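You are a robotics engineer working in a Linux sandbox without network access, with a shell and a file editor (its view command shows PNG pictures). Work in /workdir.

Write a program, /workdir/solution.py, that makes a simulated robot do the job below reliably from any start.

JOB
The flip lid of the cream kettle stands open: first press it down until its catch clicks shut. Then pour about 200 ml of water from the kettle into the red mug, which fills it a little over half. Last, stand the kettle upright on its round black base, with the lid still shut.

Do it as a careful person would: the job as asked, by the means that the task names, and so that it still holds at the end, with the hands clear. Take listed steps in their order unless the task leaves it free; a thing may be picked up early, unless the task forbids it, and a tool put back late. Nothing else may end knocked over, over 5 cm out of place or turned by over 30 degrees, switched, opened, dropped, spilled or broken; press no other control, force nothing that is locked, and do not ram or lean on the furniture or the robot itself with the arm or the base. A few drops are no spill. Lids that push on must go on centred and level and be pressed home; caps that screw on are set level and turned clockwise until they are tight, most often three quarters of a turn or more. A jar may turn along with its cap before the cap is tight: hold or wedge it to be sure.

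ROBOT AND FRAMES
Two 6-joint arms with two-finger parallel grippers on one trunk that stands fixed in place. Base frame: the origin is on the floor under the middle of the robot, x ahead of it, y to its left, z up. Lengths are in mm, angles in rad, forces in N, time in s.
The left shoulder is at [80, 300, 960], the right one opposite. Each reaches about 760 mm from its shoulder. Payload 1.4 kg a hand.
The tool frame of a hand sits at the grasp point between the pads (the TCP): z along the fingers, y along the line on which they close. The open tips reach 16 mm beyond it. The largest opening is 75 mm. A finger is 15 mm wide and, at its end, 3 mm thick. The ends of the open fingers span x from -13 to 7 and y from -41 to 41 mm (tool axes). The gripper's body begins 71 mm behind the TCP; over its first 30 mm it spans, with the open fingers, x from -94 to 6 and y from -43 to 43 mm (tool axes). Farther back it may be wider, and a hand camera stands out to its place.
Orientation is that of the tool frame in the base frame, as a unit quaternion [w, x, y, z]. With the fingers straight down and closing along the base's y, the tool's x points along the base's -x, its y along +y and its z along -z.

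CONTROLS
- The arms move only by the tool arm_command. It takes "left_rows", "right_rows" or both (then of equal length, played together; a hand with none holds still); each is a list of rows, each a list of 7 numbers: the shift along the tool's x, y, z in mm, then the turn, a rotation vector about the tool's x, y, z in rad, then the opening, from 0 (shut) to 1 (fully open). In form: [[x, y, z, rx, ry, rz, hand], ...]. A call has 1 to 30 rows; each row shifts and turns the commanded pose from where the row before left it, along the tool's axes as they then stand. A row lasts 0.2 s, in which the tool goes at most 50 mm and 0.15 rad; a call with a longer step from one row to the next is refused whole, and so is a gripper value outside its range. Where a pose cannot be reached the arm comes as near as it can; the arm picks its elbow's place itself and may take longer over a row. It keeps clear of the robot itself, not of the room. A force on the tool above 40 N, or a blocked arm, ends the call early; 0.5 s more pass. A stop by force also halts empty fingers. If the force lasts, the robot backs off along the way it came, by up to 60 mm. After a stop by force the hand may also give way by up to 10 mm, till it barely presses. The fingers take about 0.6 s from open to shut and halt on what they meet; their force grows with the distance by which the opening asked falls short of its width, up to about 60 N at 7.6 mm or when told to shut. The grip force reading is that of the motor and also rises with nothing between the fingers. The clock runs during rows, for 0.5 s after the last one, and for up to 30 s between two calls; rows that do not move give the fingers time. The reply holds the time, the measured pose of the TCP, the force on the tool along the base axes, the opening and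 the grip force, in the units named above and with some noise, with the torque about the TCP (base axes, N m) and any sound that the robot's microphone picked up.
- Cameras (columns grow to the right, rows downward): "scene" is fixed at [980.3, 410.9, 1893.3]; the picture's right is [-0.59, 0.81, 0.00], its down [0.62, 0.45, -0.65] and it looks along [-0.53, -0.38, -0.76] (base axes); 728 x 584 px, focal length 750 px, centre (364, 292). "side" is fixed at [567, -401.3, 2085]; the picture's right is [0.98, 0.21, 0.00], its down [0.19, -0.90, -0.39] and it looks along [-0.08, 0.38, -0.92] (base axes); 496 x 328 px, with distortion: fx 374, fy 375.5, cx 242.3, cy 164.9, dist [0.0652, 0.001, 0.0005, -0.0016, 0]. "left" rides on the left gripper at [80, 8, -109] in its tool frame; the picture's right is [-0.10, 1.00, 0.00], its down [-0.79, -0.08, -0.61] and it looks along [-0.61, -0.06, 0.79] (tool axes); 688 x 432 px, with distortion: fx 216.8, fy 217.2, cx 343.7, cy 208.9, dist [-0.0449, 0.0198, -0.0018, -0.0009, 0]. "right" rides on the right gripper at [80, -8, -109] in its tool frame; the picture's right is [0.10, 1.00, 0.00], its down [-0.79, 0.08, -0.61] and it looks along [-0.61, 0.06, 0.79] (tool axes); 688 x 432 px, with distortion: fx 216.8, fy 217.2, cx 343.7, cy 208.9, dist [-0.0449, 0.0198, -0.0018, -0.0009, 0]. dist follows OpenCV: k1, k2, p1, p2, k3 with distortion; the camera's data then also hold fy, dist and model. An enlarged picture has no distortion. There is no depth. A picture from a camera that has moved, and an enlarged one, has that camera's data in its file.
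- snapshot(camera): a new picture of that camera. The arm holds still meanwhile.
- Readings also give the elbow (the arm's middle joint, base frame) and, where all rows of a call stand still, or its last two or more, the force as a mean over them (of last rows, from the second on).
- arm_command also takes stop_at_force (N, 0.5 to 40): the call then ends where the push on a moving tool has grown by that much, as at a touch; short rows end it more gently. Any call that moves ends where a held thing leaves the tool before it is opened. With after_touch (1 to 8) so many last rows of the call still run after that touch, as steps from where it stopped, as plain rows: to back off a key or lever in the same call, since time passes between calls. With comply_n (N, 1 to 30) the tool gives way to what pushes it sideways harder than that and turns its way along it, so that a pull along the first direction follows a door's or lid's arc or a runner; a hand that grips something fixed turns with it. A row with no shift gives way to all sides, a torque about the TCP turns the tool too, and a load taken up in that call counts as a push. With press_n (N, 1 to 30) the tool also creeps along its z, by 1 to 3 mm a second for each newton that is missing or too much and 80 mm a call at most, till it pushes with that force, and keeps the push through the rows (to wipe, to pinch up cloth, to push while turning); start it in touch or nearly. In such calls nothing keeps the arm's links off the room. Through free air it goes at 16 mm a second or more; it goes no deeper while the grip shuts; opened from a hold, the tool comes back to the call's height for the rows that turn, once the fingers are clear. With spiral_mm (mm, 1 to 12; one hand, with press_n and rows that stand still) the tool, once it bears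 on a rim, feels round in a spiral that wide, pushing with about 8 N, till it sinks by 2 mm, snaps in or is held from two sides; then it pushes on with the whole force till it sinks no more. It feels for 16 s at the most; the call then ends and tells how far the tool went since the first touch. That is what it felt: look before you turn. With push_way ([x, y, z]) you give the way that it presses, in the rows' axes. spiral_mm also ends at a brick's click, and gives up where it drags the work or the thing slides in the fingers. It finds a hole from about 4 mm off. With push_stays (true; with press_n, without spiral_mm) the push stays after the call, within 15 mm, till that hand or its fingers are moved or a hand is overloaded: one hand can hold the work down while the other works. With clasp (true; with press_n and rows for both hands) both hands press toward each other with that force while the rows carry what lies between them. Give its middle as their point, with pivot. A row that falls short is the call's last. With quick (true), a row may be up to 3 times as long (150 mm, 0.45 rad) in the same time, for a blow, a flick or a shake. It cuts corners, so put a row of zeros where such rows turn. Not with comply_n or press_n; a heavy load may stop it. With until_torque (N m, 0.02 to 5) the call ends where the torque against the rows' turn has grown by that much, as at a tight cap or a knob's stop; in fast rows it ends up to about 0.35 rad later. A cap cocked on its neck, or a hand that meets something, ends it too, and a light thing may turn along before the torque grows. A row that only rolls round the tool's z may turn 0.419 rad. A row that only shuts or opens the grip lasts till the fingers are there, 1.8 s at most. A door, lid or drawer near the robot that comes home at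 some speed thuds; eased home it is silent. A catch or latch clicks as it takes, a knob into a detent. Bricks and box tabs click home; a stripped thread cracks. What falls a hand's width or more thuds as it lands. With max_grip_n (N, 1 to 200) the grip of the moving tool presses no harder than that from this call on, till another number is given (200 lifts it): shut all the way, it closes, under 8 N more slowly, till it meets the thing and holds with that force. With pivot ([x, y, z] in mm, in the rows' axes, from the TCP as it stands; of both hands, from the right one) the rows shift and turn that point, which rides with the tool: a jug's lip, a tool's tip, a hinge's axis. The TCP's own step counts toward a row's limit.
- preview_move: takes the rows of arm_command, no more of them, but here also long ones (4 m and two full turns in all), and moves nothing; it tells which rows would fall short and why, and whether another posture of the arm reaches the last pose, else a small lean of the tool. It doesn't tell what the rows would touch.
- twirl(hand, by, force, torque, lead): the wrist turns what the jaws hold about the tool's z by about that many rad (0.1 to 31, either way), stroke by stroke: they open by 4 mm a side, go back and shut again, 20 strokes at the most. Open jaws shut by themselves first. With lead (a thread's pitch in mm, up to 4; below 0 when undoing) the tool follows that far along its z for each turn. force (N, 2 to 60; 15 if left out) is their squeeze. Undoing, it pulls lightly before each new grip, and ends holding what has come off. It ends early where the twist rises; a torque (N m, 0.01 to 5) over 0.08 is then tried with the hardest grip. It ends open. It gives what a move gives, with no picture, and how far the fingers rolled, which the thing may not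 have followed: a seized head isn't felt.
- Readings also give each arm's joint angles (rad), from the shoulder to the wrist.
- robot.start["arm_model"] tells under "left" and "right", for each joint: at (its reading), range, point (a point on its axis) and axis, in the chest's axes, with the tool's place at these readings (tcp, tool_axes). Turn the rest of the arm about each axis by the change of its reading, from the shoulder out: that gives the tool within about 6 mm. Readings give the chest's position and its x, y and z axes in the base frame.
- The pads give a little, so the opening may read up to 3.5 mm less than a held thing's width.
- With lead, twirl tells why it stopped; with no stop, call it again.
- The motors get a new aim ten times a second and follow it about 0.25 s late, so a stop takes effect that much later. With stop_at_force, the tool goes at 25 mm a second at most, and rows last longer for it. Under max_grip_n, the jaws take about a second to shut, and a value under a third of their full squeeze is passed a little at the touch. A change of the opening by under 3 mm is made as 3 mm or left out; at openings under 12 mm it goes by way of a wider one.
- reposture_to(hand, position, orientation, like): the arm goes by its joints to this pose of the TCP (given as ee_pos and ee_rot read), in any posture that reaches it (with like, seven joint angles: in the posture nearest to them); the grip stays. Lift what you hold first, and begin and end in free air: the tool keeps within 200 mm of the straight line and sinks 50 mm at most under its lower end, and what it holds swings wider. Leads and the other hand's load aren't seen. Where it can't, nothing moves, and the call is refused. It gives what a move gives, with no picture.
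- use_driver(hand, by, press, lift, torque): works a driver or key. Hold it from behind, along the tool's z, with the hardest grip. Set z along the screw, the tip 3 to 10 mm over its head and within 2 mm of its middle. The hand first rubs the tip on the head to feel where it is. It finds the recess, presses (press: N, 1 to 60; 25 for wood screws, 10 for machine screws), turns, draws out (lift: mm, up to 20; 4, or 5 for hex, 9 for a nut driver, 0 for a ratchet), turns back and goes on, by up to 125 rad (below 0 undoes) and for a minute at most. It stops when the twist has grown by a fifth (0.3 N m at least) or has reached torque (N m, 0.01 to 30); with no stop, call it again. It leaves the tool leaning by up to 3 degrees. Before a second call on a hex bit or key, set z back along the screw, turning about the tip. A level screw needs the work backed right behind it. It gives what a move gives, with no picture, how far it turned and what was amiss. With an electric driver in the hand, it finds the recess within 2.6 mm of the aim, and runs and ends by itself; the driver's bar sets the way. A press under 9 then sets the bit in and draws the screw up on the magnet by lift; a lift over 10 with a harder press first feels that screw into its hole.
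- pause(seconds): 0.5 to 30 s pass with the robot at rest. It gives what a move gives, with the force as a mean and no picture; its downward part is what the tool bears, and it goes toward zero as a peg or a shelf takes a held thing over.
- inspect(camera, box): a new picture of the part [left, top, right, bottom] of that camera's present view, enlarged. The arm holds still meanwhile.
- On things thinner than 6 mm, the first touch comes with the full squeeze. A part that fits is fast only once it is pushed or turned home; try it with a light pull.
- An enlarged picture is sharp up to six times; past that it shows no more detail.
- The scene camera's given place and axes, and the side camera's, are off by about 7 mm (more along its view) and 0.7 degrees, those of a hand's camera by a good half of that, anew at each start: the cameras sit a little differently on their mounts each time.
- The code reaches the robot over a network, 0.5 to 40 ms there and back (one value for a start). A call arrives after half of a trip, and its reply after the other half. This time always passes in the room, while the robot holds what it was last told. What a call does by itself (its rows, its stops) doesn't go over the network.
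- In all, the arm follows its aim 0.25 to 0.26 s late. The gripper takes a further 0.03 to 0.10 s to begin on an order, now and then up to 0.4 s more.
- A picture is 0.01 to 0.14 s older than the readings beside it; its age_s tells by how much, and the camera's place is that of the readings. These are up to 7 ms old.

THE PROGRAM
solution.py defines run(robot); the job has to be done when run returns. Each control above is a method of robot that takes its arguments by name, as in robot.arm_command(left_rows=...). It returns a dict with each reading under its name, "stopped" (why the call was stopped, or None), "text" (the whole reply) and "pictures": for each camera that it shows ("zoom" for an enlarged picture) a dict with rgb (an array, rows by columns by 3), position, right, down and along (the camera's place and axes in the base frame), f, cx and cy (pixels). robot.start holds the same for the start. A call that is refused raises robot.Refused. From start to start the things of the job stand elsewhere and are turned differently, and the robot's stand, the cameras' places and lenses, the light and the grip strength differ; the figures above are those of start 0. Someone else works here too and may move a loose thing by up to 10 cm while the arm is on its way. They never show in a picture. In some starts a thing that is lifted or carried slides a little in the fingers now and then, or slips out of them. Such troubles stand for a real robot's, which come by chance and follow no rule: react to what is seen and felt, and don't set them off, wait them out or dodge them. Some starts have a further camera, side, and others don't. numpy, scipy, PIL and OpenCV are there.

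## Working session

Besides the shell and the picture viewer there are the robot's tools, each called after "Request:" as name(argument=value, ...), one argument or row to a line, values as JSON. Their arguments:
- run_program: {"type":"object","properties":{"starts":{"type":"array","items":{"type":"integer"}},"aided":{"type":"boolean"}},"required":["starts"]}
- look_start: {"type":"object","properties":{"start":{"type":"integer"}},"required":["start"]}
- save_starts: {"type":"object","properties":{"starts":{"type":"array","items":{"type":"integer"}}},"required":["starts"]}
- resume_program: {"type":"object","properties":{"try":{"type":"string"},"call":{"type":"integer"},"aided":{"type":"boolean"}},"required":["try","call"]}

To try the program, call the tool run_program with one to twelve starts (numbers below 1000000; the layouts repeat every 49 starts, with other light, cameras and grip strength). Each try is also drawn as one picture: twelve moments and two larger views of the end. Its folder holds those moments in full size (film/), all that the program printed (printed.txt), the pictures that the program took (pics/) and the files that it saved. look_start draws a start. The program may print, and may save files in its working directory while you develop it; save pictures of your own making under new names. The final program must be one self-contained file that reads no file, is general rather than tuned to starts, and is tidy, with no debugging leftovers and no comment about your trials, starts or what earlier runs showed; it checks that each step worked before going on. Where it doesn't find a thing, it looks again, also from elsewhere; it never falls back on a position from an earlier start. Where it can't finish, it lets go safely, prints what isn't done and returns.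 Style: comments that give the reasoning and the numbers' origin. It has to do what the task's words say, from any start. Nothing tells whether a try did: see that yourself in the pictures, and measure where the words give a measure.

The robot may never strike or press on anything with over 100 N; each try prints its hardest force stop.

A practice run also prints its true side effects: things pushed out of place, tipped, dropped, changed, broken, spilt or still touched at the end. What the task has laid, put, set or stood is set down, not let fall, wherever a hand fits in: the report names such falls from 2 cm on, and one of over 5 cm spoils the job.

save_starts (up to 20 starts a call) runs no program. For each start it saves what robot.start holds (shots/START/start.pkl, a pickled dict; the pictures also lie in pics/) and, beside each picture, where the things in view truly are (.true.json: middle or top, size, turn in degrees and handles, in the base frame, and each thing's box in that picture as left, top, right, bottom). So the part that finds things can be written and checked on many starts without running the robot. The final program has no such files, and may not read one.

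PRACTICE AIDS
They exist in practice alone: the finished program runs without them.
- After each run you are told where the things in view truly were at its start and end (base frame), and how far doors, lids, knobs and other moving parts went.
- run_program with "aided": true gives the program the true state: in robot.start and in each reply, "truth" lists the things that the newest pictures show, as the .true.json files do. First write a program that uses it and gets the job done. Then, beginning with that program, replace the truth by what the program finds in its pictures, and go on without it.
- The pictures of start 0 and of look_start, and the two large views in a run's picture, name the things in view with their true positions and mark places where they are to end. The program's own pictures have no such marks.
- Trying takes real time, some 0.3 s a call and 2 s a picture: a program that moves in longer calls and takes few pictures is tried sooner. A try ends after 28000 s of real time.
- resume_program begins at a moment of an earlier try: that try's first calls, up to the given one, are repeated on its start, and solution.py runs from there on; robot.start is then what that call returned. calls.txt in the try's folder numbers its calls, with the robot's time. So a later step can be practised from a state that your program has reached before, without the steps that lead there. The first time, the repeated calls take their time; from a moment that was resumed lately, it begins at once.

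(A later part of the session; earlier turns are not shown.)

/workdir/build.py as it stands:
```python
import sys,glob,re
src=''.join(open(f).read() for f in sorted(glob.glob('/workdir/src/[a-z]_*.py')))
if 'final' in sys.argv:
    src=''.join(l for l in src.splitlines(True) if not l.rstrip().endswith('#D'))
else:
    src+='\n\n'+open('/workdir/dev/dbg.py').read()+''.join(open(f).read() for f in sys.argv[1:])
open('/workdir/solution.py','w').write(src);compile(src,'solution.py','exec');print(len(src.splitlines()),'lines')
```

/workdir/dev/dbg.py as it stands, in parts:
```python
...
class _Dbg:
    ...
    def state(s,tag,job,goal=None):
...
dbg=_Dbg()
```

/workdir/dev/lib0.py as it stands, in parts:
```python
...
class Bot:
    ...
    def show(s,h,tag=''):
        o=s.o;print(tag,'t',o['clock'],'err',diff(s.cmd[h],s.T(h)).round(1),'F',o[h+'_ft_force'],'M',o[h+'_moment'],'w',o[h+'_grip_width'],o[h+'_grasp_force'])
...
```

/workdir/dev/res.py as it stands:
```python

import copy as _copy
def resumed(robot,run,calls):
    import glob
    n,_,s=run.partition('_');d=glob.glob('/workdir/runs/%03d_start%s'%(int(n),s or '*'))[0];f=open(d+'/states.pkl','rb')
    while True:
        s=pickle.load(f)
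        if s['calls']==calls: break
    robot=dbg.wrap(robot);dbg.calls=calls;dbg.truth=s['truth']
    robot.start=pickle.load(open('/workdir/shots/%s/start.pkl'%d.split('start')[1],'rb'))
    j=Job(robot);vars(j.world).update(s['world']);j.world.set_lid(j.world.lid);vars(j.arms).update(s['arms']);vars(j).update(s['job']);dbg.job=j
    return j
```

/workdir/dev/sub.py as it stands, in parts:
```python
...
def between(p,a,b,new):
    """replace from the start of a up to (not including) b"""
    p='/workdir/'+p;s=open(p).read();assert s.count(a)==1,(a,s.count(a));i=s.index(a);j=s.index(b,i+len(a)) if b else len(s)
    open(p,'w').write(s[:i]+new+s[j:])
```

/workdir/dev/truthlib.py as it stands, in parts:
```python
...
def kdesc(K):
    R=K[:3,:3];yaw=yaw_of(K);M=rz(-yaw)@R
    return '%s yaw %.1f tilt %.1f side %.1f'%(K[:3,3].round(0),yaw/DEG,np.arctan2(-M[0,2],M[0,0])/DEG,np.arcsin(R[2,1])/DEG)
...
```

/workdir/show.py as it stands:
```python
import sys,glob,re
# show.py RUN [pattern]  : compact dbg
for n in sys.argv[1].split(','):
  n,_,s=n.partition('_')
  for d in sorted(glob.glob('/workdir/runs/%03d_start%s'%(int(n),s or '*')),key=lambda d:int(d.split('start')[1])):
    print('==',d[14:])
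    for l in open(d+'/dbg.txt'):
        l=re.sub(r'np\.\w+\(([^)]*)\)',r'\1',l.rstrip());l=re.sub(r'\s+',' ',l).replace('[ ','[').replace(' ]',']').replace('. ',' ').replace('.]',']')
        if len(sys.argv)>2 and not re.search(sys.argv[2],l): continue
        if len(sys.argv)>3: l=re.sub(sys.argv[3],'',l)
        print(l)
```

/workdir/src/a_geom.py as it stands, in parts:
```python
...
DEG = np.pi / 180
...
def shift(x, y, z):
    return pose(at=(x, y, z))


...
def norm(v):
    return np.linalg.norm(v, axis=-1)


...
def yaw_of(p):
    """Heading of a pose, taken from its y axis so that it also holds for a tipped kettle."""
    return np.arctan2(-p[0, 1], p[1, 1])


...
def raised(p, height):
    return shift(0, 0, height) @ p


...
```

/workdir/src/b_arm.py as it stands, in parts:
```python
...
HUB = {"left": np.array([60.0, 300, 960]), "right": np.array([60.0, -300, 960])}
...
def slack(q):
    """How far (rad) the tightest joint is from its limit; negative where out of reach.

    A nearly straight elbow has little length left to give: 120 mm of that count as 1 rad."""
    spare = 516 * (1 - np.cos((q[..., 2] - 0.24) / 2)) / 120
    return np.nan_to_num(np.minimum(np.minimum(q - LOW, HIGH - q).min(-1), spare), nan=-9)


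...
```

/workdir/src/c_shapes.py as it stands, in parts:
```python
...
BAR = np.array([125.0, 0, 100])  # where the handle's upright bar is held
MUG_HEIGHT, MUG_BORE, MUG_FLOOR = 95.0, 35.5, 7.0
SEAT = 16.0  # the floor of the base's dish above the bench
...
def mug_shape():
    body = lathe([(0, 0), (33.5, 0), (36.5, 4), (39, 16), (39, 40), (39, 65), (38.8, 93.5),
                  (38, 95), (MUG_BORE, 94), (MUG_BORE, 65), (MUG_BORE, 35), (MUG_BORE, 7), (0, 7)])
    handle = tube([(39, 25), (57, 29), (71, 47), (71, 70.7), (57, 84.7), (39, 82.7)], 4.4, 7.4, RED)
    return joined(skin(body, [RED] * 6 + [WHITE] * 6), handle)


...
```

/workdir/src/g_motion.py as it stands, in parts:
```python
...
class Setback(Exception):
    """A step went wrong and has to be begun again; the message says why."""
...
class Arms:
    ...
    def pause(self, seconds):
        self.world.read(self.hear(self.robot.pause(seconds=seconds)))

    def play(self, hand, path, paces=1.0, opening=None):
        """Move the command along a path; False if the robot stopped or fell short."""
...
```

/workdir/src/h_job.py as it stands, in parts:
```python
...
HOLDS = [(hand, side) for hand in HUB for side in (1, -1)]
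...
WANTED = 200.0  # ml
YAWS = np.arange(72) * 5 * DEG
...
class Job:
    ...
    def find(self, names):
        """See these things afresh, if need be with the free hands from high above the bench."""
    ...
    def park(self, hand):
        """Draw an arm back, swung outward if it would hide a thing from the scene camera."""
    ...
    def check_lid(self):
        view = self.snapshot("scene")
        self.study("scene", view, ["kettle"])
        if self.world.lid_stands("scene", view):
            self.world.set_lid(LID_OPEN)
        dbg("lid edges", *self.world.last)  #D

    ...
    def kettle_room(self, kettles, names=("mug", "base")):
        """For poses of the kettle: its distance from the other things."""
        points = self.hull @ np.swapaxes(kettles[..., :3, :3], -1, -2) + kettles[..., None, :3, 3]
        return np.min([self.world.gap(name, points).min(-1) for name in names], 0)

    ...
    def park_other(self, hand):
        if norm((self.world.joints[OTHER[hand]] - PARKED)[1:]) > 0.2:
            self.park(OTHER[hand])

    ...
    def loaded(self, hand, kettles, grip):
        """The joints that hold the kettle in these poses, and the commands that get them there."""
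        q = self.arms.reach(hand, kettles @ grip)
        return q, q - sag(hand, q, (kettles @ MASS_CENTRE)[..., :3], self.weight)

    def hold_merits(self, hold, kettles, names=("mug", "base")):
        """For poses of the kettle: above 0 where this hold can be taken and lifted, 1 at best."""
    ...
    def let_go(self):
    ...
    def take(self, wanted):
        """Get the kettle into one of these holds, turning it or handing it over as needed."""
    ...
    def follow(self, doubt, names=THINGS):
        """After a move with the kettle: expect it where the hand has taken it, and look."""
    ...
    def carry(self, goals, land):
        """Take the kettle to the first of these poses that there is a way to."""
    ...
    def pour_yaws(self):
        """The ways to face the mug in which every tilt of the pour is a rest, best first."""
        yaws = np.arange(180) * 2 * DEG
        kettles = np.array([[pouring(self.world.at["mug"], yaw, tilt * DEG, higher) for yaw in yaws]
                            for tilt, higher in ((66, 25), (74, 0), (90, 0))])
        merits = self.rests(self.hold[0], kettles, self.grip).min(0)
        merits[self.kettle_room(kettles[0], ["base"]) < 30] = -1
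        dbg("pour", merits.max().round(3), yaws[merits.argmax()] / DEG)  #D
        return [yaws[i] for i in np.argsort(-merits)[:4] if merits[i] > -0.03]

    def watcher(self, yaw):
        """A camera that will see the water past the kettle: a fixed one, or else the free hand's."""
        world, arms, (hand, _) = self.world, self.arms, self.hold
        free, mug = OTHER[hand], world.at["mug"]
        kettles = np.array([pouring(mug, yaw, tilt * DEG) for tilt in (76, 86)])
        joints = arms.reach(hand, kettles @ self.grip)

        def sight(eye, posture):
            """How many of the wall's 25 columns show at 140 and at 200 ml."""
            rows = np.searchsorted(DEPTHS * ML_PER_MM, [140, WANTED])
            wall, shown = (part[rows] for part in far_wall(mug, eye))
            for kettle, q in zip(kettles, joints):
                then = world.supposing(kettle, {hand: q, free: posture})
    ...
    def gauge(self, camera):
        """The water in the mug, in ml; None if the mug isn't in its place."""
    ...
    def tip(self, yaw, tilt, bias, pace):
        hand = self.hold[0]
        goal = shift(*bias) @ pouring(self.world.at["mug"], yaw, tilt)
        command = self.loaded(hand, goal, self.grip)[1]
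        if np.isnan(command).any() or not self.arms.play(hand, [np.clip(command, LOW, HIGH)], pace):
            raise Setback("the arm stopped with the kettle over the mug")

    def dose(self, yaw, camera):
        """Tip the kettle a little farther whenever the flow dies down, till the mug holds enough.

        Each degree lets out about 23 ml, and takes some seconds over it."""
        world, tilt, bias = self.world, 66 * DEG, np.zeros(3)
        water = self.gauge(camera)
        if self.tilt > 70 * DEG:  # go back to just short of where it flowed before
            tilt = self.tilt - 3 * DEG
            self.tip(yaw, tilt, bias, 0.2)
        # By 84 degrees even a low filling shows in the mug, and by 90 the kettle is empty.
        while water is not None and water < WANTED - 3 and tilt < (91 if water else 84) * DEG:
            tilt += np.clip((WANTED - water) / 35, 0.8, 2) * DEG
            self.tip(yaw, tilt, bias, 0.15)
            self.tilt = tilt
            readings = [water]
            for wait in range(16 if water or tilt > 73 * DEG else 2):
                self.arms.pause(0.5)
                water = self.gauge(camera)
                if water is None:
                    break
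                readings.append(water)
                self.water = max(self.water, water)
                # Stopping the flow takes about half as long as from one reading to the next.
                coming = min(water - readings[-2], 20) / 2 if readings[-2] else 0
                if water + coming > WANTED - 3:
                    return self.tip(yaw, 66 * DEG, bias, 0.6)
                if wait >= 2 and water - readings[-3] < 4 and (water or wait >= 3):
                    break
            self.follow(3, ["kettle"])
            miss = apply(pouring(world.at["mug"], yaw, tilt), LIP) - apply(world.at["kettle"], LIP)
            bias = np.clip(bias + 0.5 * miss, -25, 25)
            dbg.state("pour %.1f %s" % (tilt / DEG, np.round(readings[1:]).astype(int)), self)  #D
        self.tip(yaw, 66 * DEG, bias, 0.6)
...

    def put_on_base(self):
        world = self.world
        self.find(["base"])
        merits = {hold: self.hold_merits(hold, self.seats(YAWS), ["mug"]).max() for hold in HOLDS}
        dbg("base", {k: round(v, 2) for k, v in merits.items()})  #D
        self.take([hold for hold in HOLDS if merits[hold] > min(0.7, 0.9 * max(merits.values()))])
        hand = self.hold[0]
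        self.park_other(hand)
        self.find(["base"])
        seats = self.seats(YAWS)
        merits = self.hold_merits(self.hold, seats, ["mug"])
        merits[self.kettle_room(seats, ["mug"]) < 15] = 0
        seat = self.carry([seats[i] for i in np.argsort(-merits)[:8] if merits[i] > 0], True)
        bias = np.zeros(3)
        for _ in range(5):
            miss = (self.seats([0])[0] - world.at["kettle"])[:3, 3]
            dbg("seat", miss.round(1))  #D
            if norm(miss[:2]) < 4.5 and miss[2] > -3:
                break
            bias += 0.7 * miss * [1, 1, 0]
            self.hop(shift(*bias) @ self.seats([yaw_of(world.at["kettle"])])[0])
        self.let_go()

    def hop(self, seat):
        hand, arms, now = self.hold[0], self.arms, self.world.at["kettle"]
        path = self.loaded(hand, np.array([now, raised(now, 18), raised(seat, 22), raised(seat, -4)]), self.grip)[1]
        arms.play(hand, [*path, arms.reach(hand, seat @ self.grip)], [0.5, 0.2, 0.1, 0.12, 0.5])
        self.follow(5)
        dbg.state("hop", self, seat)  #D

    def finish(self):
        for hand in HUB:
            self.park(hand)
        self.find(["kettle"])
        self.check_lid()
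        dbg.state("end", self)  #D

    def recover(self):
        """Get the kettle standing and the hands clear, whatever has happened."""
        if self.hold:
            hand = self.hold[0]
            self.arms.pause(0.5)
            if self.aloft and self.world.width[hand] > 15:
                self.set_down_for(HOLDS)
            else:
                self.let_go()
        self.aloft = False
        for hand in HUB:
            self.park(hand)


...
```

```bash
cd /workdir; cat > dev/x.py <<'E'
def run(robot):
    j=resumed(robot,'25_2',157);w=j.world;a=j.arms
    j.follow(5);yaw=yaw_of(w.at['kettle']);z=np.zeros(3)
    j.tip(yaw,80*DEG,z,.2);j.tip(yaw,86*DEG,z,.05);a.pause(5);j.tip(yaw,66*DEG,z,.5);a.pause(2);j.follow(5)
    print('before',[round(j.gauge('scene'),1) for _ in range(2)])
    bias=np.array([110.,0,10])
    j.tip(yaw,62*DEG,bias*[0,0,2],.3);j.tip(yaw,64*DEG,bias,.3);j.tip(yaw,80*DEG,bias,.1);a.pause(3);j.tip(yaw,100*DEG,bias,.1);a.pause(20)
    j.follow(5);print(kdesc(w.at['kettle']));j.tip(yaw,66*DEG,bias,.3)
E
python build.py dev/res.py dev/x.py
```

```text
1677 lines
```

Request:
resume_program(
  try="runs/025_start2",
  call=157,
)

```text
start 2: the program ran to its end; ended at 192 s after 21 calls; force stops 0; side effects: kettle tipped; spilled 146 ml or g; kettle is still touched; something was spilt; picture: runs/028_start2/film.png
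truly, at the start (base frame, mm): kettle lid middle [459.0, -80.0, 1186.0], turned to 81.8 degrees (shut 0.0, open 82.0); kettle middle [473.0, -63.0, 1028.0], turned -130.0 degrees; mug middle [470.0, -298.0, 977.0], turned -109.0 degrees; kettle base middle [519.0, 228.0, 941.0], turned -82.0 degrees; kettle switch middle [383.0, -19.0, 952.0], turned to 0.0 degrees (shut 0.0, open 14.0); assembly bench third drawer middle [556.0, 200.0, 762.0], slid to 0.0 (shut 0.0, open 379.0); battery pack middle [542.0, 594.0, 966.0], turned 138.0 degrees; cordless drill pack right latch middle [575.0, 571.0, 1000.0], turned to -0.0 degrees (shut 0.0, open 8.0); bench sponge middle [650.0, -450.0, 945.0]; assembly bench fourth drawer middle [556.0, -400.0, 762.0], slid to 0.0 (shut 0.0, open 379.0)
truly, at the end (base frame, mm): kettle lid middle [563.0, -305.0, 1178.0], turned to -0.0 degrees (shut 0.0, open 82.0); kettle middle [485.0, -372.0, 1158.0], turned -144.0 degrees; mug middle [470.0, -298.0, 977.0], turned -109.0 degrees; kettle base middle [519.0, 228.0, 941.0], turned -82.0 degrees; kettle switch middle [363.0, -351.0, 1141.0], turned to -0.0 degrees (shut 0.0, open 14.0); bench sponge middle [650.0, -450.0, 945.0]; cartridge fuse middle [710.0, -410.0, 941.0], turned -106.0 degrees; cartridge fuse middle [710.0, -310.0, 941.0], turned -74.0 degrees; cartridge fuse middle [710.0, -210.0, 941.0], turned -100.0 degrees
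truly, parts that move: kettle lid turns from 0 (shut) to 82 (open) degrees: 81.8 at the start, -0 to 81.8 on the way, -0 at the end; kettle switch turns from 0 (shut) to 14 (open) degrees: 0 at the start, 0 to 0 on the way, -0 at the end; assembly bench third drawer slides from 0 (shut) to 379 (open) mm: 0 at the start, 0 to 0 on the way, 0 at the end; cordless drill pack right latch turns from 0 (shut) to 8 (open) degrees: -0 at the start, -0 to -0 on the way, -0 at the end; assembly bench fourth drawer slides from 0 (shut) to 379 (open) mm: 0 at the start, 0 to 0 on the way, 0 at the end
before [np.float64(268.2), np.float64(268.2)]
[ 434. -409. 1189.] yaw -138.4 tilt 99.5 side 0.6
```

```bash
cd /workdir; python - <<'E'
from dev.sub import *
H='src/h_job.py';W='src/f_world.py'
sub('src/c_shapes.py',('95.0, 35.5, 7.0','95.0, 35.5, 10.5'),('(MUG_BORE, 35), (MUG_BORE, 7), (0, 7)])','(MUG_BORE, 35), (MUG_BORE, MUG_FLOOR),\n                  (0, MUG_FLOOR)])'))
sub(H,('((66, 25), (74, 0), (90, 0))','((66, 25), (74, 0), (94, 0))'),
('''        # By 84 degrees even a low filling shows in the mug, and by 90 the kettle is empty.
        while water is not None and water < WANTED - 3 and tilt < (91 if water else 84) * DEG:''','''        # By 87 degrees even a low filling shows in the mug, and by 98 the kettle is empty.
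        while water is not None and water < WANTED - 4 and tilt < (98 if water else 87) * DEG:'''),
('water + coming > WANTED - 3','water + coming > WANTED + 1'),('about 23 ml','about 20 ml'),('for tilt in (76, 86)]','for tilt in (76, 88)]'))
between(H,'    def put_on_base(self','    def hop(self','''    def off_seat(self):
        """From the kettle's foot to its seat. The dish leaves it 5 mm of play."""
        return (self.seats([0])[0] - self.world.at["kettle"])[:3, 3]

    def seated(self, within):
        upright = self.world.at["kettle"][2, 2] > np.cos(2.5 * DEG)
        return upright and norm(self.off_seat()[:2]) < within and abs(self.off_seat()[2]) < 7

    def carry_to_base(self):
        seats = self.seats(YAWS)
        free = self.kettle_room(seats, ["mug"]) > 15
        merits = {hold: (free * self.hold_merits(hold, seats, ["mug"])) for hold in HOLDS}
        best = {hold: merits[hold].max() for hold in HOLDS}
        dbg("base", {k: round(v, 2) for k, v in best.items()})  #D
        if max(best.values()) <= 0:
            raise Setback("the base is out of reach")
        wanted = [hold for hold in HOLDS if best[hold] >= min(0.7, 0.9 * max(best.values()))]
        if self.hold in wanted:
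            self.park_other(self.hold[0])
            merit = merits[self.hold]
            self.carry([seats[i] for i in np.argsort(-merit)[:8] if merit[i] > 0], True)
        else:
            self.take(wanted)

    def put_on_base(self):
        bias = np.zeros(3)
        for _ in range(10):
            if not self.hold or norm(self.off_seat()) > 25:
                self.find(["base"])
            dbg("seat", self.off_seat().round(1))  #D
            if self.seated(4.5 if self.hold else 8):
                break
            if not self.hold or norm(self.off_seat()) > 25:
                self.carry_to_base()
            else:  # friction holds the arm off its aim: aim beyond by as much
                bias += 0.7 * self.off_seat() * [1, 1, 0]
                self.hop(shift(*bias) @ self.seats([yaw_of(self.world.at["kettle"])])[0])
        if self.hold:
            self.let_go()
        for hand in HUB:
            self.park(hand)
        self.find(["kettle"])
        dbg.state("end %s" % self.off_seat().round(1), self)  #D
        if not self.seated(8):
            raise Setback("the kettle doesn't stand in the dish of its base")

''')
between(H,'    def finish(self','    def recover(self','''    def finish(self):
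        self.check_lid()
        if self.world.lid:
            raise Setback("the lid stands open again")

''')
sub(H,('''    def hop(self, seat):
        hand, arms, now = self.hold[0], self.arms, self.world.at["kettle"]
        path = self.loaded(hand, np.array([now, raised(now, 18), raised(seat, 22), raised(seat, -4)]), self.grip)[1]
''','''    def hop(self, seat):
        hand, arms, now = self.hold[0], self.arms, self.world.at["kettle"]
        kettles = np.array([now, raised(now, 18), raised(seat, 22), raised(seat, -4)])
        path = self.loaded(hand, kettles, self.grip)[1]
        if slack(path).min() < -0.1:
            raise Setback("the base is out of reach")
'''))
E
python build.py; cat > brief.sh <<'E'
#!/bin/bash
# brief.sh RUN : one line a start
python /workdir/show.py $1 'SETBACK|STOP|miss|searched|take|grasp|poured|seat|vantage|no mug|go .*short|end' ' \[\d+ -?\d+ \d+\] yaw.*' | cut -c1-130 | sed "s/('right', /R/g; s/('left', /L/g; s/ None//; s/-36.16/x/; s/now //; s/grasp w/w/" | paste -sd'|' | sed 's/|==/\n==/g; s/[0-9]* [0-9]*s //g'
E
chmod +x brief.sh
```

```text
1682 lines
```

Request:
run_program(
  starts=[8,9,10,11,12,13,14,15],
  aided=true,
)

```text
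start 8: the program ran to its end; ended at 190 s after 151 calls; force stops 0; side effects: kettle is still touched; picture: runs/029_start8/film.png
truly, at the start (base frame, mm): kettle lid middle [523.0, -109.0, 1186.0], turned to 81.8 degrees (shut 0.0, open 82.0); kettle middle [501.0, -109.0, 1028.0], turned -1.0 degrees; mug middle [403.0, -272.0, 977.0], turned 87.0 degrees; kettle base middle [693.0, 108.0, 942.0], turned -151.0 degrees; battery pack middle [542.0, 544.0, 966.0], turned 138.0 degrees; cordless drill pack right latch middle [575.0, 521.0, 1000.0], turned to -0.0 degrees (shut 0.0, open 8.0); kettle switch middle [524.0, -206.0, 952.0], turned to 0.0 degrees (shut 0.0, open 14.0); assembly bench third drawer middle [556.0, 150.0, 762.0], slid to 0.0 (shut 0.0, open 379.0); assembly bench fourth drawer middle [556.0, -450.0, 762.0], slid to 0.0 (shut 0.0, open 379.0); bench sponge middle [650.0, -500.0, 945.0]
truly, at the end (base frame, mm): kettle lid middle [477.0, -105.0, 1129.0], turned to -0.0 degrees (shut 0.0, open 82.0); kettle middle [503.0, -115.0, 1028.0], turned -21.0 degrees; mug middle [403.0, -272.0, 977.0], turned 87.0 degrees; kettle base middle [693.0, 108.0, 942.0], turned -151.0 degrees; kettle switch middle [491.0, -214.0, 952.0], turned to 0.0 degrees (shut 0.0, open 14.0); cartridge fuse middle [710.0, -260.0, 941.0], turned -100.0 degrees; cartridge fuse middle [710.0, -360.0, 941.0], turned -74.0 degrees; drilling jig clamp middle [918.0, -230.0, 983.0], turned to -0.0 degrees (shut 0.0, open 90.0); cartridge fuse middle [710.0, -460.0, 941.0], turned -106.0 degrees; bench sponge middle [650.0, -500.0, 945.0]; assembly bench third drawer middle [556.0, 150.0, 762.0], slid to 0.0 (shut 0.0, open 379.0); fuse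 tester middle [880.0, -370.0, 980.0], turned -90.0 degrees; drilling jig wing screw middle [978.0, -230.0, 1000.0], turned to 0.0 degrees (shut 0.0, open 1440.0); fuse tester test button middle [855.0, -425.0, 962.0], slid to -0.0 (shut 0.0, open 5.0); assembly bench fourth drawer middle [556.0, -450.0, 762.0], slid to 0.0 (shut 0.0, open 379.0)
truly, parts that move: kettle lid turns from 0 (shut) to 82 (open) degrees: 81.8 at the start, -0 to 81.8 on the way, -0 at the end; cordless drill pack right latch turns from 0 (shut) to 8 (open) degrees: -0 at the start, -0 to -0 on the way, -0 at the end; kettle switch turns from 0 (shut) to 14 (open) degrees: 0 at the start, 0 to 0 on the way, 0 at the end; assembly bench third drawer slides from 0 (shut) to 379 (open) mm: 0 at the start, 0 to 0 on the way, 0 at the end; assembly bench fourth drawer slides from 0 (shut) to 379 (open) mm: 0 at the start, 0 to 0 on the way, 0 at the end; drilling jig clamp turns from 0 (shut) to 90 (open) degrees: -0 at the start, -0 to -0 on the way, -0 at the end; fuse tester test button slides from 0 (shut) to 5 (open) mm: -0 at the start, -0 to -0 on the way, -0 at the end; drilling jig wing screw turns from 0 (shut) to 1440 (open) degrees: 0 at the start, 0 to 0 on the way, 0 at the end
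Trouble with pouring: can't see the mug
Trouble with pouring: can't see the mug
Trouble with pouring: can't see the mug
Not done: pouring, standing the kettle on its base, the last check

start 9: the program ran to its end; ended at 181 s after 218 calls; force stops 0; side effects: none; picture: runs/029_start9/film.png
truly, at the start (base frame, mm): kettle lid middle [511.0, -52.0, 1186.0], turned to 81.8 degrees (shut 0.0, open 82.0); kettle middle [532.0, -47.0, 1028.0], turned -168.0 degrees; mug middle [544.0, -243.0, 977.0], turned 71.0 degrees; kettle base middle [463.0, 225.0, 941.0], turned -21.0 degrees; kettle switch middle [489.0, 42.0, 952.0], turned to 0.0 degrees (shut 0.0, open 14.0); cordless drill pack right latch middle [525.0, 571.0, 1000.0], turned to -0.0 degrees (shut 0.0, open 8.0); assembly bench third drawer middle [506.0, 200.0, 762.0], slid to 0.0 (shut 0.0, open 379.0); battery pack middle [492.0, 594.0, 966.0], turned 138.0 degrees; bench sponge middle [600.0, -450.0, 945.0]; assembly bench fourth drawer middle [506.0, -400.0, 762.0], slid to 0.0 (shut 0.0, open 379.0); cartridge fuse middle [660.0, -410.0, 941.0], turned -106.0 degrees
truly, at the end (base frame, mm): kettle lid middle [469.0, 219.0, 1145.0], turned to -0.0 degrees (shut 0.0, open 82.0); kettle middle [479.0, 193.0, 1044.0], turned -67.0 degrees; mug middle [544.0, -243.0, 977.0], turned 71.0 degrees; kettle base middle [463.0, 225.0, 941.0], turned -21.0 degrees; kettle switch middle [400.0, 133.0, 968.0], turned to 0.0 degrees (shut 0.0, open 14.0)
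truly, parts that move: kettle lid turns from 0 (shut) to 82 (open) degrees: 81.8 at the start, -0 to 81.8 on the way, -0 at the end; kettle switch turns from 0 (shut) to 14 (open) degrees: 0 at the start, 0 to 0 on the way, 0 at the end; cordless drill pack right latch turns from 0 (shut) to 8 (open) degrees: -0 at the start, -0 to -0 on the way, -0 at the end; assembly bench third drawer slides from 0 (shut) to 379 (open) mm: 0 at the start, 0 to 0 on the way, 0 at the end; assembly bench fourth drawer slides from 0 (shut) to 379 (open) mm: 0 at the start, 0 to 0 on the way, 0 at the end; drilling jig clamp turns from 0 (shut) to 90 (open) degrees: -0 at the start, -0 to -0 on the way, -0 at the end; drilling jig wing screw turns from 0 (shut) to 1440 (open) degrees: 0 at the start, 0 to 0 on the way, 0 at the end; fuse tester test button slides from 0 (shut) to 5 (open) mm: -0 at the start, -0 to -0 on the way, -0 at the end

start 10: the program ran to its end; ended at 138 s after 165 calls; force stops 0; side effects: none; picture: runs/029_start10/film.png
truly, at the start (base frame, mm): kettle lid middle [682.0, -46.0, 1186.0], turned to 81.8 degrees (shut 0.0, open 82.0); kettle middle [682.0, -24.0, 1028.0], turned -92.0 degrees; mug middle [509.0, -310.0, 977.0], turned -60.0 degrees; kettle base middle [459.0, 179.0, 941.0], turned -40.0 degrees; battery pack middle [542.0, 594.0, 966.0], turned 138.0 degrees; assembly bench third drawer middle [556.0, 200.0, 762.0], slid to 0.0 (shut 0.0, open 379.0); cordless drill pack right latch middle [575.0, 571.0, 1000.0], turned to -0.0 degrees (shut 0.0, open 8.0); bench sponge middle [650.0, -450.0, 945.0]; assembly bench fourth drawer middle [556.0, -400.0, 762.0], slid to 0.0 (shut 0.0, open 379.0)
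truly, at the end (base frame, mm): kettle lid middle [457.0, 179.0, 1145.0], turned to -0.0 degrees (shut 0.0, open 82.0); kettle middle [474.0, 157.0, 1044.0], turned -50.0 degrees; mug middle [509.0, -310.0, 977.0], turned -60.0 degrees; kettle base middle [459.0, 179.0, 941.0], turned -41.0 degrees; kettle switch middle [415.0, 77.0, 968.0], turned to 0.0 degrees (shut 0.0, open 14.0)
truly, parts that move: kettle lid turns from 0 (shut) to 82 (open) degrees: 81.8 at the start, -0 to 81.8 on the way, -0 at the end; assembly bench third drawer slides from 0 (shut) to 379 (open) mm: 0 at the start, 0 to 0 on the way, 0 at the end; cordless drill pack right latch turns from 0 (shut) to 8 (open) degrees: -0 at the start, -0 to -0 on the way, -0 at the end; assembly bench fourth drawer slides from 0 (shut) to 379 (open) mm: 0 at the start, 0 to 0 on the way, 0 at the end; kettle switch turns from 0 (shut) to 14 (open) degrees: 0 at the start, 0 to 0 on the way, 0 at the end; drilling jig clamp turns from 0 (shut) to 90 (open) degrees: -0 at the start, -0 to -0 on the way, -0 at the end; fuse tester test button slides from 0 (shut) to 5 (open) mm: -0 at the start, -0 to -0 on the way, -0 at the end; drilling jig wing screw turns from 0 (shut) to 1440 (open) degrees: 0 at the start, 0 to 0 on the way, 0 at the end

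start 11: the program ran to its end; ended at 221 s after 256 calls; force stops 0; side effects: none; picture: runs/029_start11/film.png
truly, at the start (base frame, mm): kettle lid middle [584.0, 43.0, 1186.0], turned to 81.8 degrees (shut 0.0, open 82.0); kettle middle [604.0, 33.0, 1028.0], turned 151.0 degrees; mug middle [586.0, -296.0, 977.0], turned -121.0 degrees; kettle base middle [562.0, 294.0, 941.0], turned -28.0 degrees; brass elbow middle [613.0, 358.0, 746.0], turned -90.0 degrees; brass nipple middle [600.0, 428.0, 758.0], turned -90.0 degrees; assembly bench fourth drawer middle [656.0, -300.0, 762.0], slid to 0.0 (shut 0.0, open 379.0); assembly bench third drawer middle [656.0, 300.0, 762.0], slid to 0.0 (shut 0.0, open 379.0); kettle switch middle [630.0, 129.0, 952.0], turned to 0.0 degrees (shut 0.0, open 14.0); bench sponge middle [750.0, -350.0, 945.0]
truly, at the end (base frame, mm): kettle lid middle [563.0, 291.0, 1145.0], turned to -0.0 degrees (shut 0.0, open 82.0); kettle middle [549.0, 267.0, 1044.0], turned -119.0 degrees; mug middle [586.0, -296.0, 977.0], turned -121.0 degrees; kettle base middle [562.0, 294.0, 941.0], turned -28.0 degrees; kettle switch middle [453.0, 294.0, 968.0], turned to 0.0 degrees (shut 0.0, open 14.0)
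truly, parts that move: kettle lid turns from 0 (shut) to 82 (open) degrees: 81.8 at the start, -0 to 81.8 on the way, -0 at the end; assembly bench fourth drawer slides from 0 (shut) to 379 (open) mm: 0 at the start, 0 to 0 on the way, 0 at the end; assembly bench third drawer slides from 0 (shut) to 379 (open) mm: 0 at the start, 0 to 0 on the way, 0 at the end; kettle switch turns from 0 (shut) to 14 (open) degrees: 0 at the start, 0 to 0 on the way, 0 at the end; drilling jig clamp turns from 0 (shut) to 90 (open) degrees: -0 at the start, -0 to -0 on the way, -0 at the end; fuse tester test button slides from 0 (shut) to 5 (open) mm: -0 at the start, -0 to -0 on the way, -0 at the end

start 12: the program ran to its end; ended at 173 s after 212 calls; force stops 0; side effects: none; picture: runs/029_start12/film.png
truly, at the start (base frame, mm): kettle lid middle [671.0, -116.0, 1186.0], turned to 81.8 degrees (shut 0.0, open 82.0); kettle middle [649.0, -114.0, 1028.0], turned -7.0 degrees; mug middle [566.0, -324.0, 977.0], turned -157.0 degrees; kettle base middle [487.0, 112.0, 941.0], turned 26.0 degrees; battery pack middle [542.0, 544.0, 966.0], turned 138.0 degrees; cordless drill pack right latch middle [575.0, 521.0, 1000.0], turned to -0.0 degrees (shut 0.0, open 8.0); assembly bench third drawer middle [556.0, 150.0, 762.0], slid to 0.0 (shut 0.0, open 379.0); assembly bench fourth drawer middle [556.0, -450.0, 762.0], slid to 0.0 (shut 0.0, open 379.0); bench sponge middle [650.0, -500.0, 945.0]
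truly, at the end (base frame, mm): kettle lid middle [490.0, 113.0, 1145.0], turned to -0.0 degrees (shut 0.0, open 82.0); kettle middle [506.0, 90.0, 1044.0], turned -54.0 degrees; mug middle [566.0, -324.0, 977.0], turned -156.0 degrees; kettle base middle [487.0, 112.0, 941.0], turned 26.0 degrees
truly, parts that move: kettle lid turns from 0 (shut) to 82 (open) degrees: 81.8 at the start, -0 to 81.8 on the way, -0 at the end; cordless drill pack right latch turns from 0 (shut) to 8 (open) degrees: -0 at the start, -0 to -0 on the way, -0 at the end; assembly bench third drawer slides from 0 (shut) to 379 (open) mm: 0 at the start, 0 to 0 on the way, 0 at the end; assembly bench fourth drawer slides from 0 (shut) to 379 (open) mm: 0 at the start, 0 to 0 on the way, 0 at the end; kettle switch turns from 0 (shut) to 14 (open) degrees: 0 at the start, 0 to 0 on the way, 0 at the end; drilling jig clamp turns from 0 (shut) to 90 (open) degrees: -0 at the start, -0 to -0 on the way, -0 at the end; drilling jig wing screw turns from 0 (shut) to 1440 (open) degrees: 0 at the start, 0 to 0 on the way, 0 at the end; fuse tester test button slides from 0 (shut) to 5 (open) mm: -0 at the start, -0 to -0 on the way, -0 at the end

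start 13: the program ran to its end; ended at 209 s after 234 calls; force stops 0; side effects: none; picture: runs/029_start13/film.png
truly, at the start (base frame, mm): kettle lid middle [463.0, -3.0, 1186.0], turned to 81.8 degrees (shut 0.0, open 82.0); kettle middle [471.0, -24.0, 1028.0], turned 111.0 degrees; mug middle [561.0, -258.0, 977.0], turned -78.0 degrees; kettle base middle [529.0, 272.0, 941.0], turned 43.0 degrees; assembly bench third drawer middle [556.0, 250.0, 762.0], slid to 0.0 (shut 0.0, open 379.0); kettle switch middle [553.0, 33.0, 952.0], turned to 0.0 degrees (shut 0.0, open 14.0); cordless drill pack right latch middle [575.0, 621.0, 1000.0], turned to -0.0 degrees (shut 0.0, open 8.0); battery pack middle [542.0, 644.0, 966.0], turned 138.0 degrees; bench sponge middle [650.0, -400.0, 945.0]; assembly bench fourth drawer middle [556.0, -350.0, 762.0], slid to 0.0 (shut 0.0, open 379.0)
truly, at the end (base frame, mm): kettle lid middle [534.0, 269.0, 1145.0], turned to -0.0 degrees (shut 0.0, open 82.0); kettle middle [541.0, 242.0, 1044.0], turned -74.0 degrees; mug middle [561.0, -258.0, 977.0], turned -78.0 degrees; kettle base middle [529.0, 272.0, 941.0], turned 43.0 degrees; kettle switch middle [455.0, 192.0, 968.0], turned to 0.0 degrees (shut 0.0, open 14.0)
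truly, parts that move: kettle lid turns from 0 (shut) to 82 (open) degrees: 81.8 at the start, -0 to 81.8 on the way, -0 at the end; assembly bench third drawer slides from 0 (shut) to 379 (open) mm: 0 at the start, 0 to 0 on the way, 0 at the end; kettle switch turns from 0 (shut) to 14 (open) degrees: 0 at the start, 0 to 0 on the way, 0 at the end; cordless drill pack right latch turns from 0 (shut) to 8 (open) degrees: -0 at the start, -0 to -0 on the way, -0 at the end; assembly bench fourth drawer slides from 0 (shut) to 379 (open) mm: 0 at the start, 0 to 0 on the way, 0 at the end; fuse tester test button slides from 0 (shut) to 5 (open) mm: -0 at the start, -0 to -0 on the way, -0 at the end; flange jig front bolt turns from 0 (shut) to 720 (open) degrees: 0 at the start, 0 to 0 on the way, 0 at the end; drilling jig clamp turns from 0 (shut) to 90 (open) degrees: -0 at the start, -0 to -0 on the way, -0 at the end

start 14: the program ran to its end; ended at 186 s after 207 calls; force stops 0; side effects: none; picture: runs/029_start14/film.png
truly, at the start (base frame, mm): kettle lid middle [587.0, 38.0, 1186.0], turned to 81.8 degrees (shut 0.0, open 82.0); kettle middle [609.0, 41.0, 1028.0], turned -172.0 degrees; mug middle [571.0, -242.0, 977.0], turned -6.0 degrees; kettle base middle [665.0, 300.0, 941.0], turned -66.0 degrees; kettle switch middle [572.0, 133.0, 952.0], turned to 0.0 degrees (shut 0.0, open 14.0); brass nipple middle [600.0, 428.0, 758.0], turned -90.0 degrees; assembly bench third drawer middle [656.0, 300.0, 762.0], slid to 0.0 (shut 0.0, open 379.0); assembly bench fourth drawer middle [656.0, -300.0, 762.0], slid to 0.0 (shut 0.0, open 379.0)
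truly, at the end (base frame, mm): kettle lid middle [664.0, 299.0, 1145.0], turned to -0.0 degrees (shut 0.0, open 82.0); kettle middle [669.0, 271.0, 1044.0], turned -78.0 degrees; mug middle [571.0, -242.0, 977.0], turned -6.0 degrees; kettle base middle [665.0, 300.0, 941.0], turned -65.0 degrees; kettle switch middle [579.0, 229.0, 968.0], turned to 0.0 degrees (shut 0.0, open 14.0)
truly, parts that move: kettle lid turns from 0 (shut) to 82 (open) degrees: 81.8 at the start, -0 to 81.8 on the way, -0 at the end; kettle switch turns from 0 (shut) to 14 (open) degrees: 0 at the start, 0 to 0 on the way, 0 at the end; assembly bench third drawer slides from 0 (shut) to 379 (open) mm: 0 at the start, 0 to 0 on the way, 0 at the end; assembly bench fourth drawer slides from 0 (shut) to 379 (open) mm: 0 at the start, 0 to 0 on the way, 0 at the end; drilling jig clamp turns from 0 (shut) to 90 (open) degrees: -0 at the start, -0 to -0 on the way, -0 at the end; fuse tester test button slides from 0 (shut) to 5 (open) mm: -0 at the start, -0 to -0 on the way, -0 at the end; impact driver spindle turns from 0 (shut) to 360 (open) degrees: -0 at the start, -0 to -0 on the way, -0 at the end

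start 15: the program ran to its end; ended at 198 s after 230 calls; force stops 0; side effects: none; picture: runs/029_start15/film.png
truly, at the start (base frame, mm): kettle lid middle [567.0, 23.0, 1186.0], turned to 81.8 degrees (shut 0.0, open 82.0); kettle middle [586.0, 32.0, 1028.0], turned -156.0 degrees; mug middle [577.0, -163.0, 977.0], turned 154.0 degrees; kettle base middle [643.0, 278.0, 941.0], turned 10.0 degrees; kettle switch middle [525.0, 111.0, 952.0], turned to 0.0 degrees (shut 0.0, open 14.0); brass elbow middle [613.0, 358.0, 746.0], turned -90.0 degrees; brass nipple middle [600.0, 428.0, 758.0], turned -90.0 degrees; assembly bench third drawer middle [656.0, 300.0, 762.0], slid to 0.0 (shut 0.0, open 379.0); assembly bench fourth drawer middle [656.0, -300.0, 762.0], slid to 0.0 (shut 0.0, open 379.0)
truly, at the end (base frame, mm): kettle lid middle [642.0, 273.0, 1145.0], turned to -0.0 degrees (shut 0.0, open 82.0); kettle middle [649.0, 246.0, 1044.0], turned -74.0 degrees; mug middle [577.0, -163.0, 977.0], turned 154.0 degrees; kettle base middle [643.0, 278.0, 941.0], turned 10.0 degrees; kettle switch middle [563.0, 197.0, 968.0], turned to 0.0 degrees (shut 0.0, open 14.0)
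truly, parts that move: kettle lid turns from 0 (shut) to 82 (open) degrees: 81.8 at the start, -0 to 81.8 on the way, -0 at the end; kettle switch turns from 0 (shut) to 14 (open) degrees: 0 at the start, 0 to 0 on the way, 0 at the end; assembly bench third drawer slides from 0 (shut) to 379 (open) mm: 0 at the start, 0 to 0 on the way, 0 at the end; assembly bench fourth drawer slides from 0 (shut) to 379 (open) mm: 0 at the start, 0 to 0 on the way, 0 at the end; drilling jig clamp turns from 0 (shut) to 90 (open) degrees: -0 at the start, -0 to -0 on the way, -0 at the end; fuse tester test button slides from 0 (shut) to 5 (open) mm: -0 at the start, -0 to -0 on the way, -0 at the end; drilling jig wing screw turns from 0 (shut) to 1440 (open) degrees: 0 at the start, 0 to 0 on the way, 0 at the end; impact driver spindle turns from 0 (shut) to 360 (open) degrees: -0 at the start, -0 to -0 on the way, -0 at the end
```

```bash
cd /workdir; ./brief.sh 29 | cut -c1-900
```

```text
== 029_start8|take R1) x R10, -25)|take R1) 0.80|w 20.2 bar [-1.1 -0.7 -21.7]|searched scene mug False|searched side mug False|searched left mug False|searched scene mug False|searched side mug False|searched left mug False|searched scene mug False|searched side mug False|searched left mug False|SETBACK can't see the mug|take R1) 0.80|w 20.5 bar [-2.6 -1.1 -20.2]|searched scene mug False|searched side mug False|searched left mug False|searched scene mug False|searched side mug False|searched left mug False|searched scene mug False|searched side mug False|searched left mug False|SETBACK can't see the mug|take R1) 1.00|w 20.3 bar [-1 -0.7 -21.8]|searched scene mug False|searched side mug False|searched left mug False|searched scene mug False|searched side mug False|searched left mug False|searched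 scene mug False|searched side mug False|searched left mug False|SETBACK can't see the mug
== 029_start9|take R1) x L-70, 45)|take R1) 0.26 L-75, 10)|take R1) 0.52|w 20.5 bar [-4 -1.5 -21.5]|poured scene 193|seat [77.2 622.3 -116.9]|seat [9.7 -5 6.2]|seat [0.9 3.4 6.2]|end [-2.3 3.5 5.4]
== 029_start10|take R1) 0.80|w 20.6 bar [5.4 -1.9 -20.2]|poured scene 199|seat [113.8 603.3 -122.9]|seat [3.1 -2.1 0.3]|end [3.1 -2.2 0.9]
== 029_start11|take R1) x R0, 55)|take R1) x R5, 50)|take R1) 0.80|w 20.5 bar [-0.7 -0.9 -21.4]|poured scene 204|seat [124.6 700.7 -112.2]|take L1) 1.00|w 20.5 bar [0.9 -1.4 -23.5]|seat [31.8 288.1 16.2]|seat [7.7 0.7 1.1]|seat [-2.5 -0.1 2.6]|end [-3.5 0 1.3]
== 029_start12|take R1) x R70, -95)|take R1) -0.00 R5, -25)|take R1) 0.34|w 20.2 bar [1 -1.9 -22.3]|vantage 77 18 449.0|poured left 205|seat [73.8 554.5 -115.1]|seat [5.4 1.1 1.9]|seat [2.7 -0.8 1.2]|end [1.7 -1.7 2.2]
== 029_start13|take R1) x L-95, 110)|take R1) -3.55 L-90, 35)|take R1) 0.20|miss right kettle [230 0.48 1.72]|w 20.5 bar [-1.9 -1.2 -20.7]|vantage 154 18 361.0|poured left 195|seat [106.1 674.1 -118.6]|take L1) 0.49|w 20.3 bar [0.1 -0.8 -17.3]|seat [23.7 277.1 17]|seat [-1.8 1.4 -0.1]|go left spread 0.6 short -0 [32 107]|end [-3.9 3.6 0.7]
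== 029_start14|take R1) x L-50, 60)|take R1) 0.80|w 20.8 bar [-4.2 -1.5 -22.4]|poured scene 197|seat [260.4 681 -120.6]|take L1) 1.00|w 20.0 bar [0.1 -0.7 -21.7]|seat [128.2 301.1 16]|seat [1.3 -2.2 3]|end [1.1 -2.3 2.8]
== 029_start15|miss left kettle [83 0.2 11.2]|take R1) x L-55, 45)|take R1) 0.20|w 20.4 bar [2 -0.8 -22.6]|poured scene 193|seat [176.9 606 -111.9]|take L1) x L-40, -30)|take L1) 0.20|w 20.4 bar [0.8 -1.3 -21.6]|seat [78.2 184.2 16.5]|seat [2.9 1.7 2.6]|end [1.6 1.9 1.8]
```

```bash
cd /workdir && ls && wc -l src/*.py
```

```text
brief.sh
build.py
dev
mont.py
pics
runs
shots
show.py
solution.py
src
start0
summ.py
t.py
v
   93 src/a_geom.py
  117 src/b_arm.py
   95 src/c_shapes.py
  217 src/d_vision.py
   31 src/e_room.py
  238 src/f_world.py
  133 src/g_motion.py
  714 src/h_job.py
 1638 total
```

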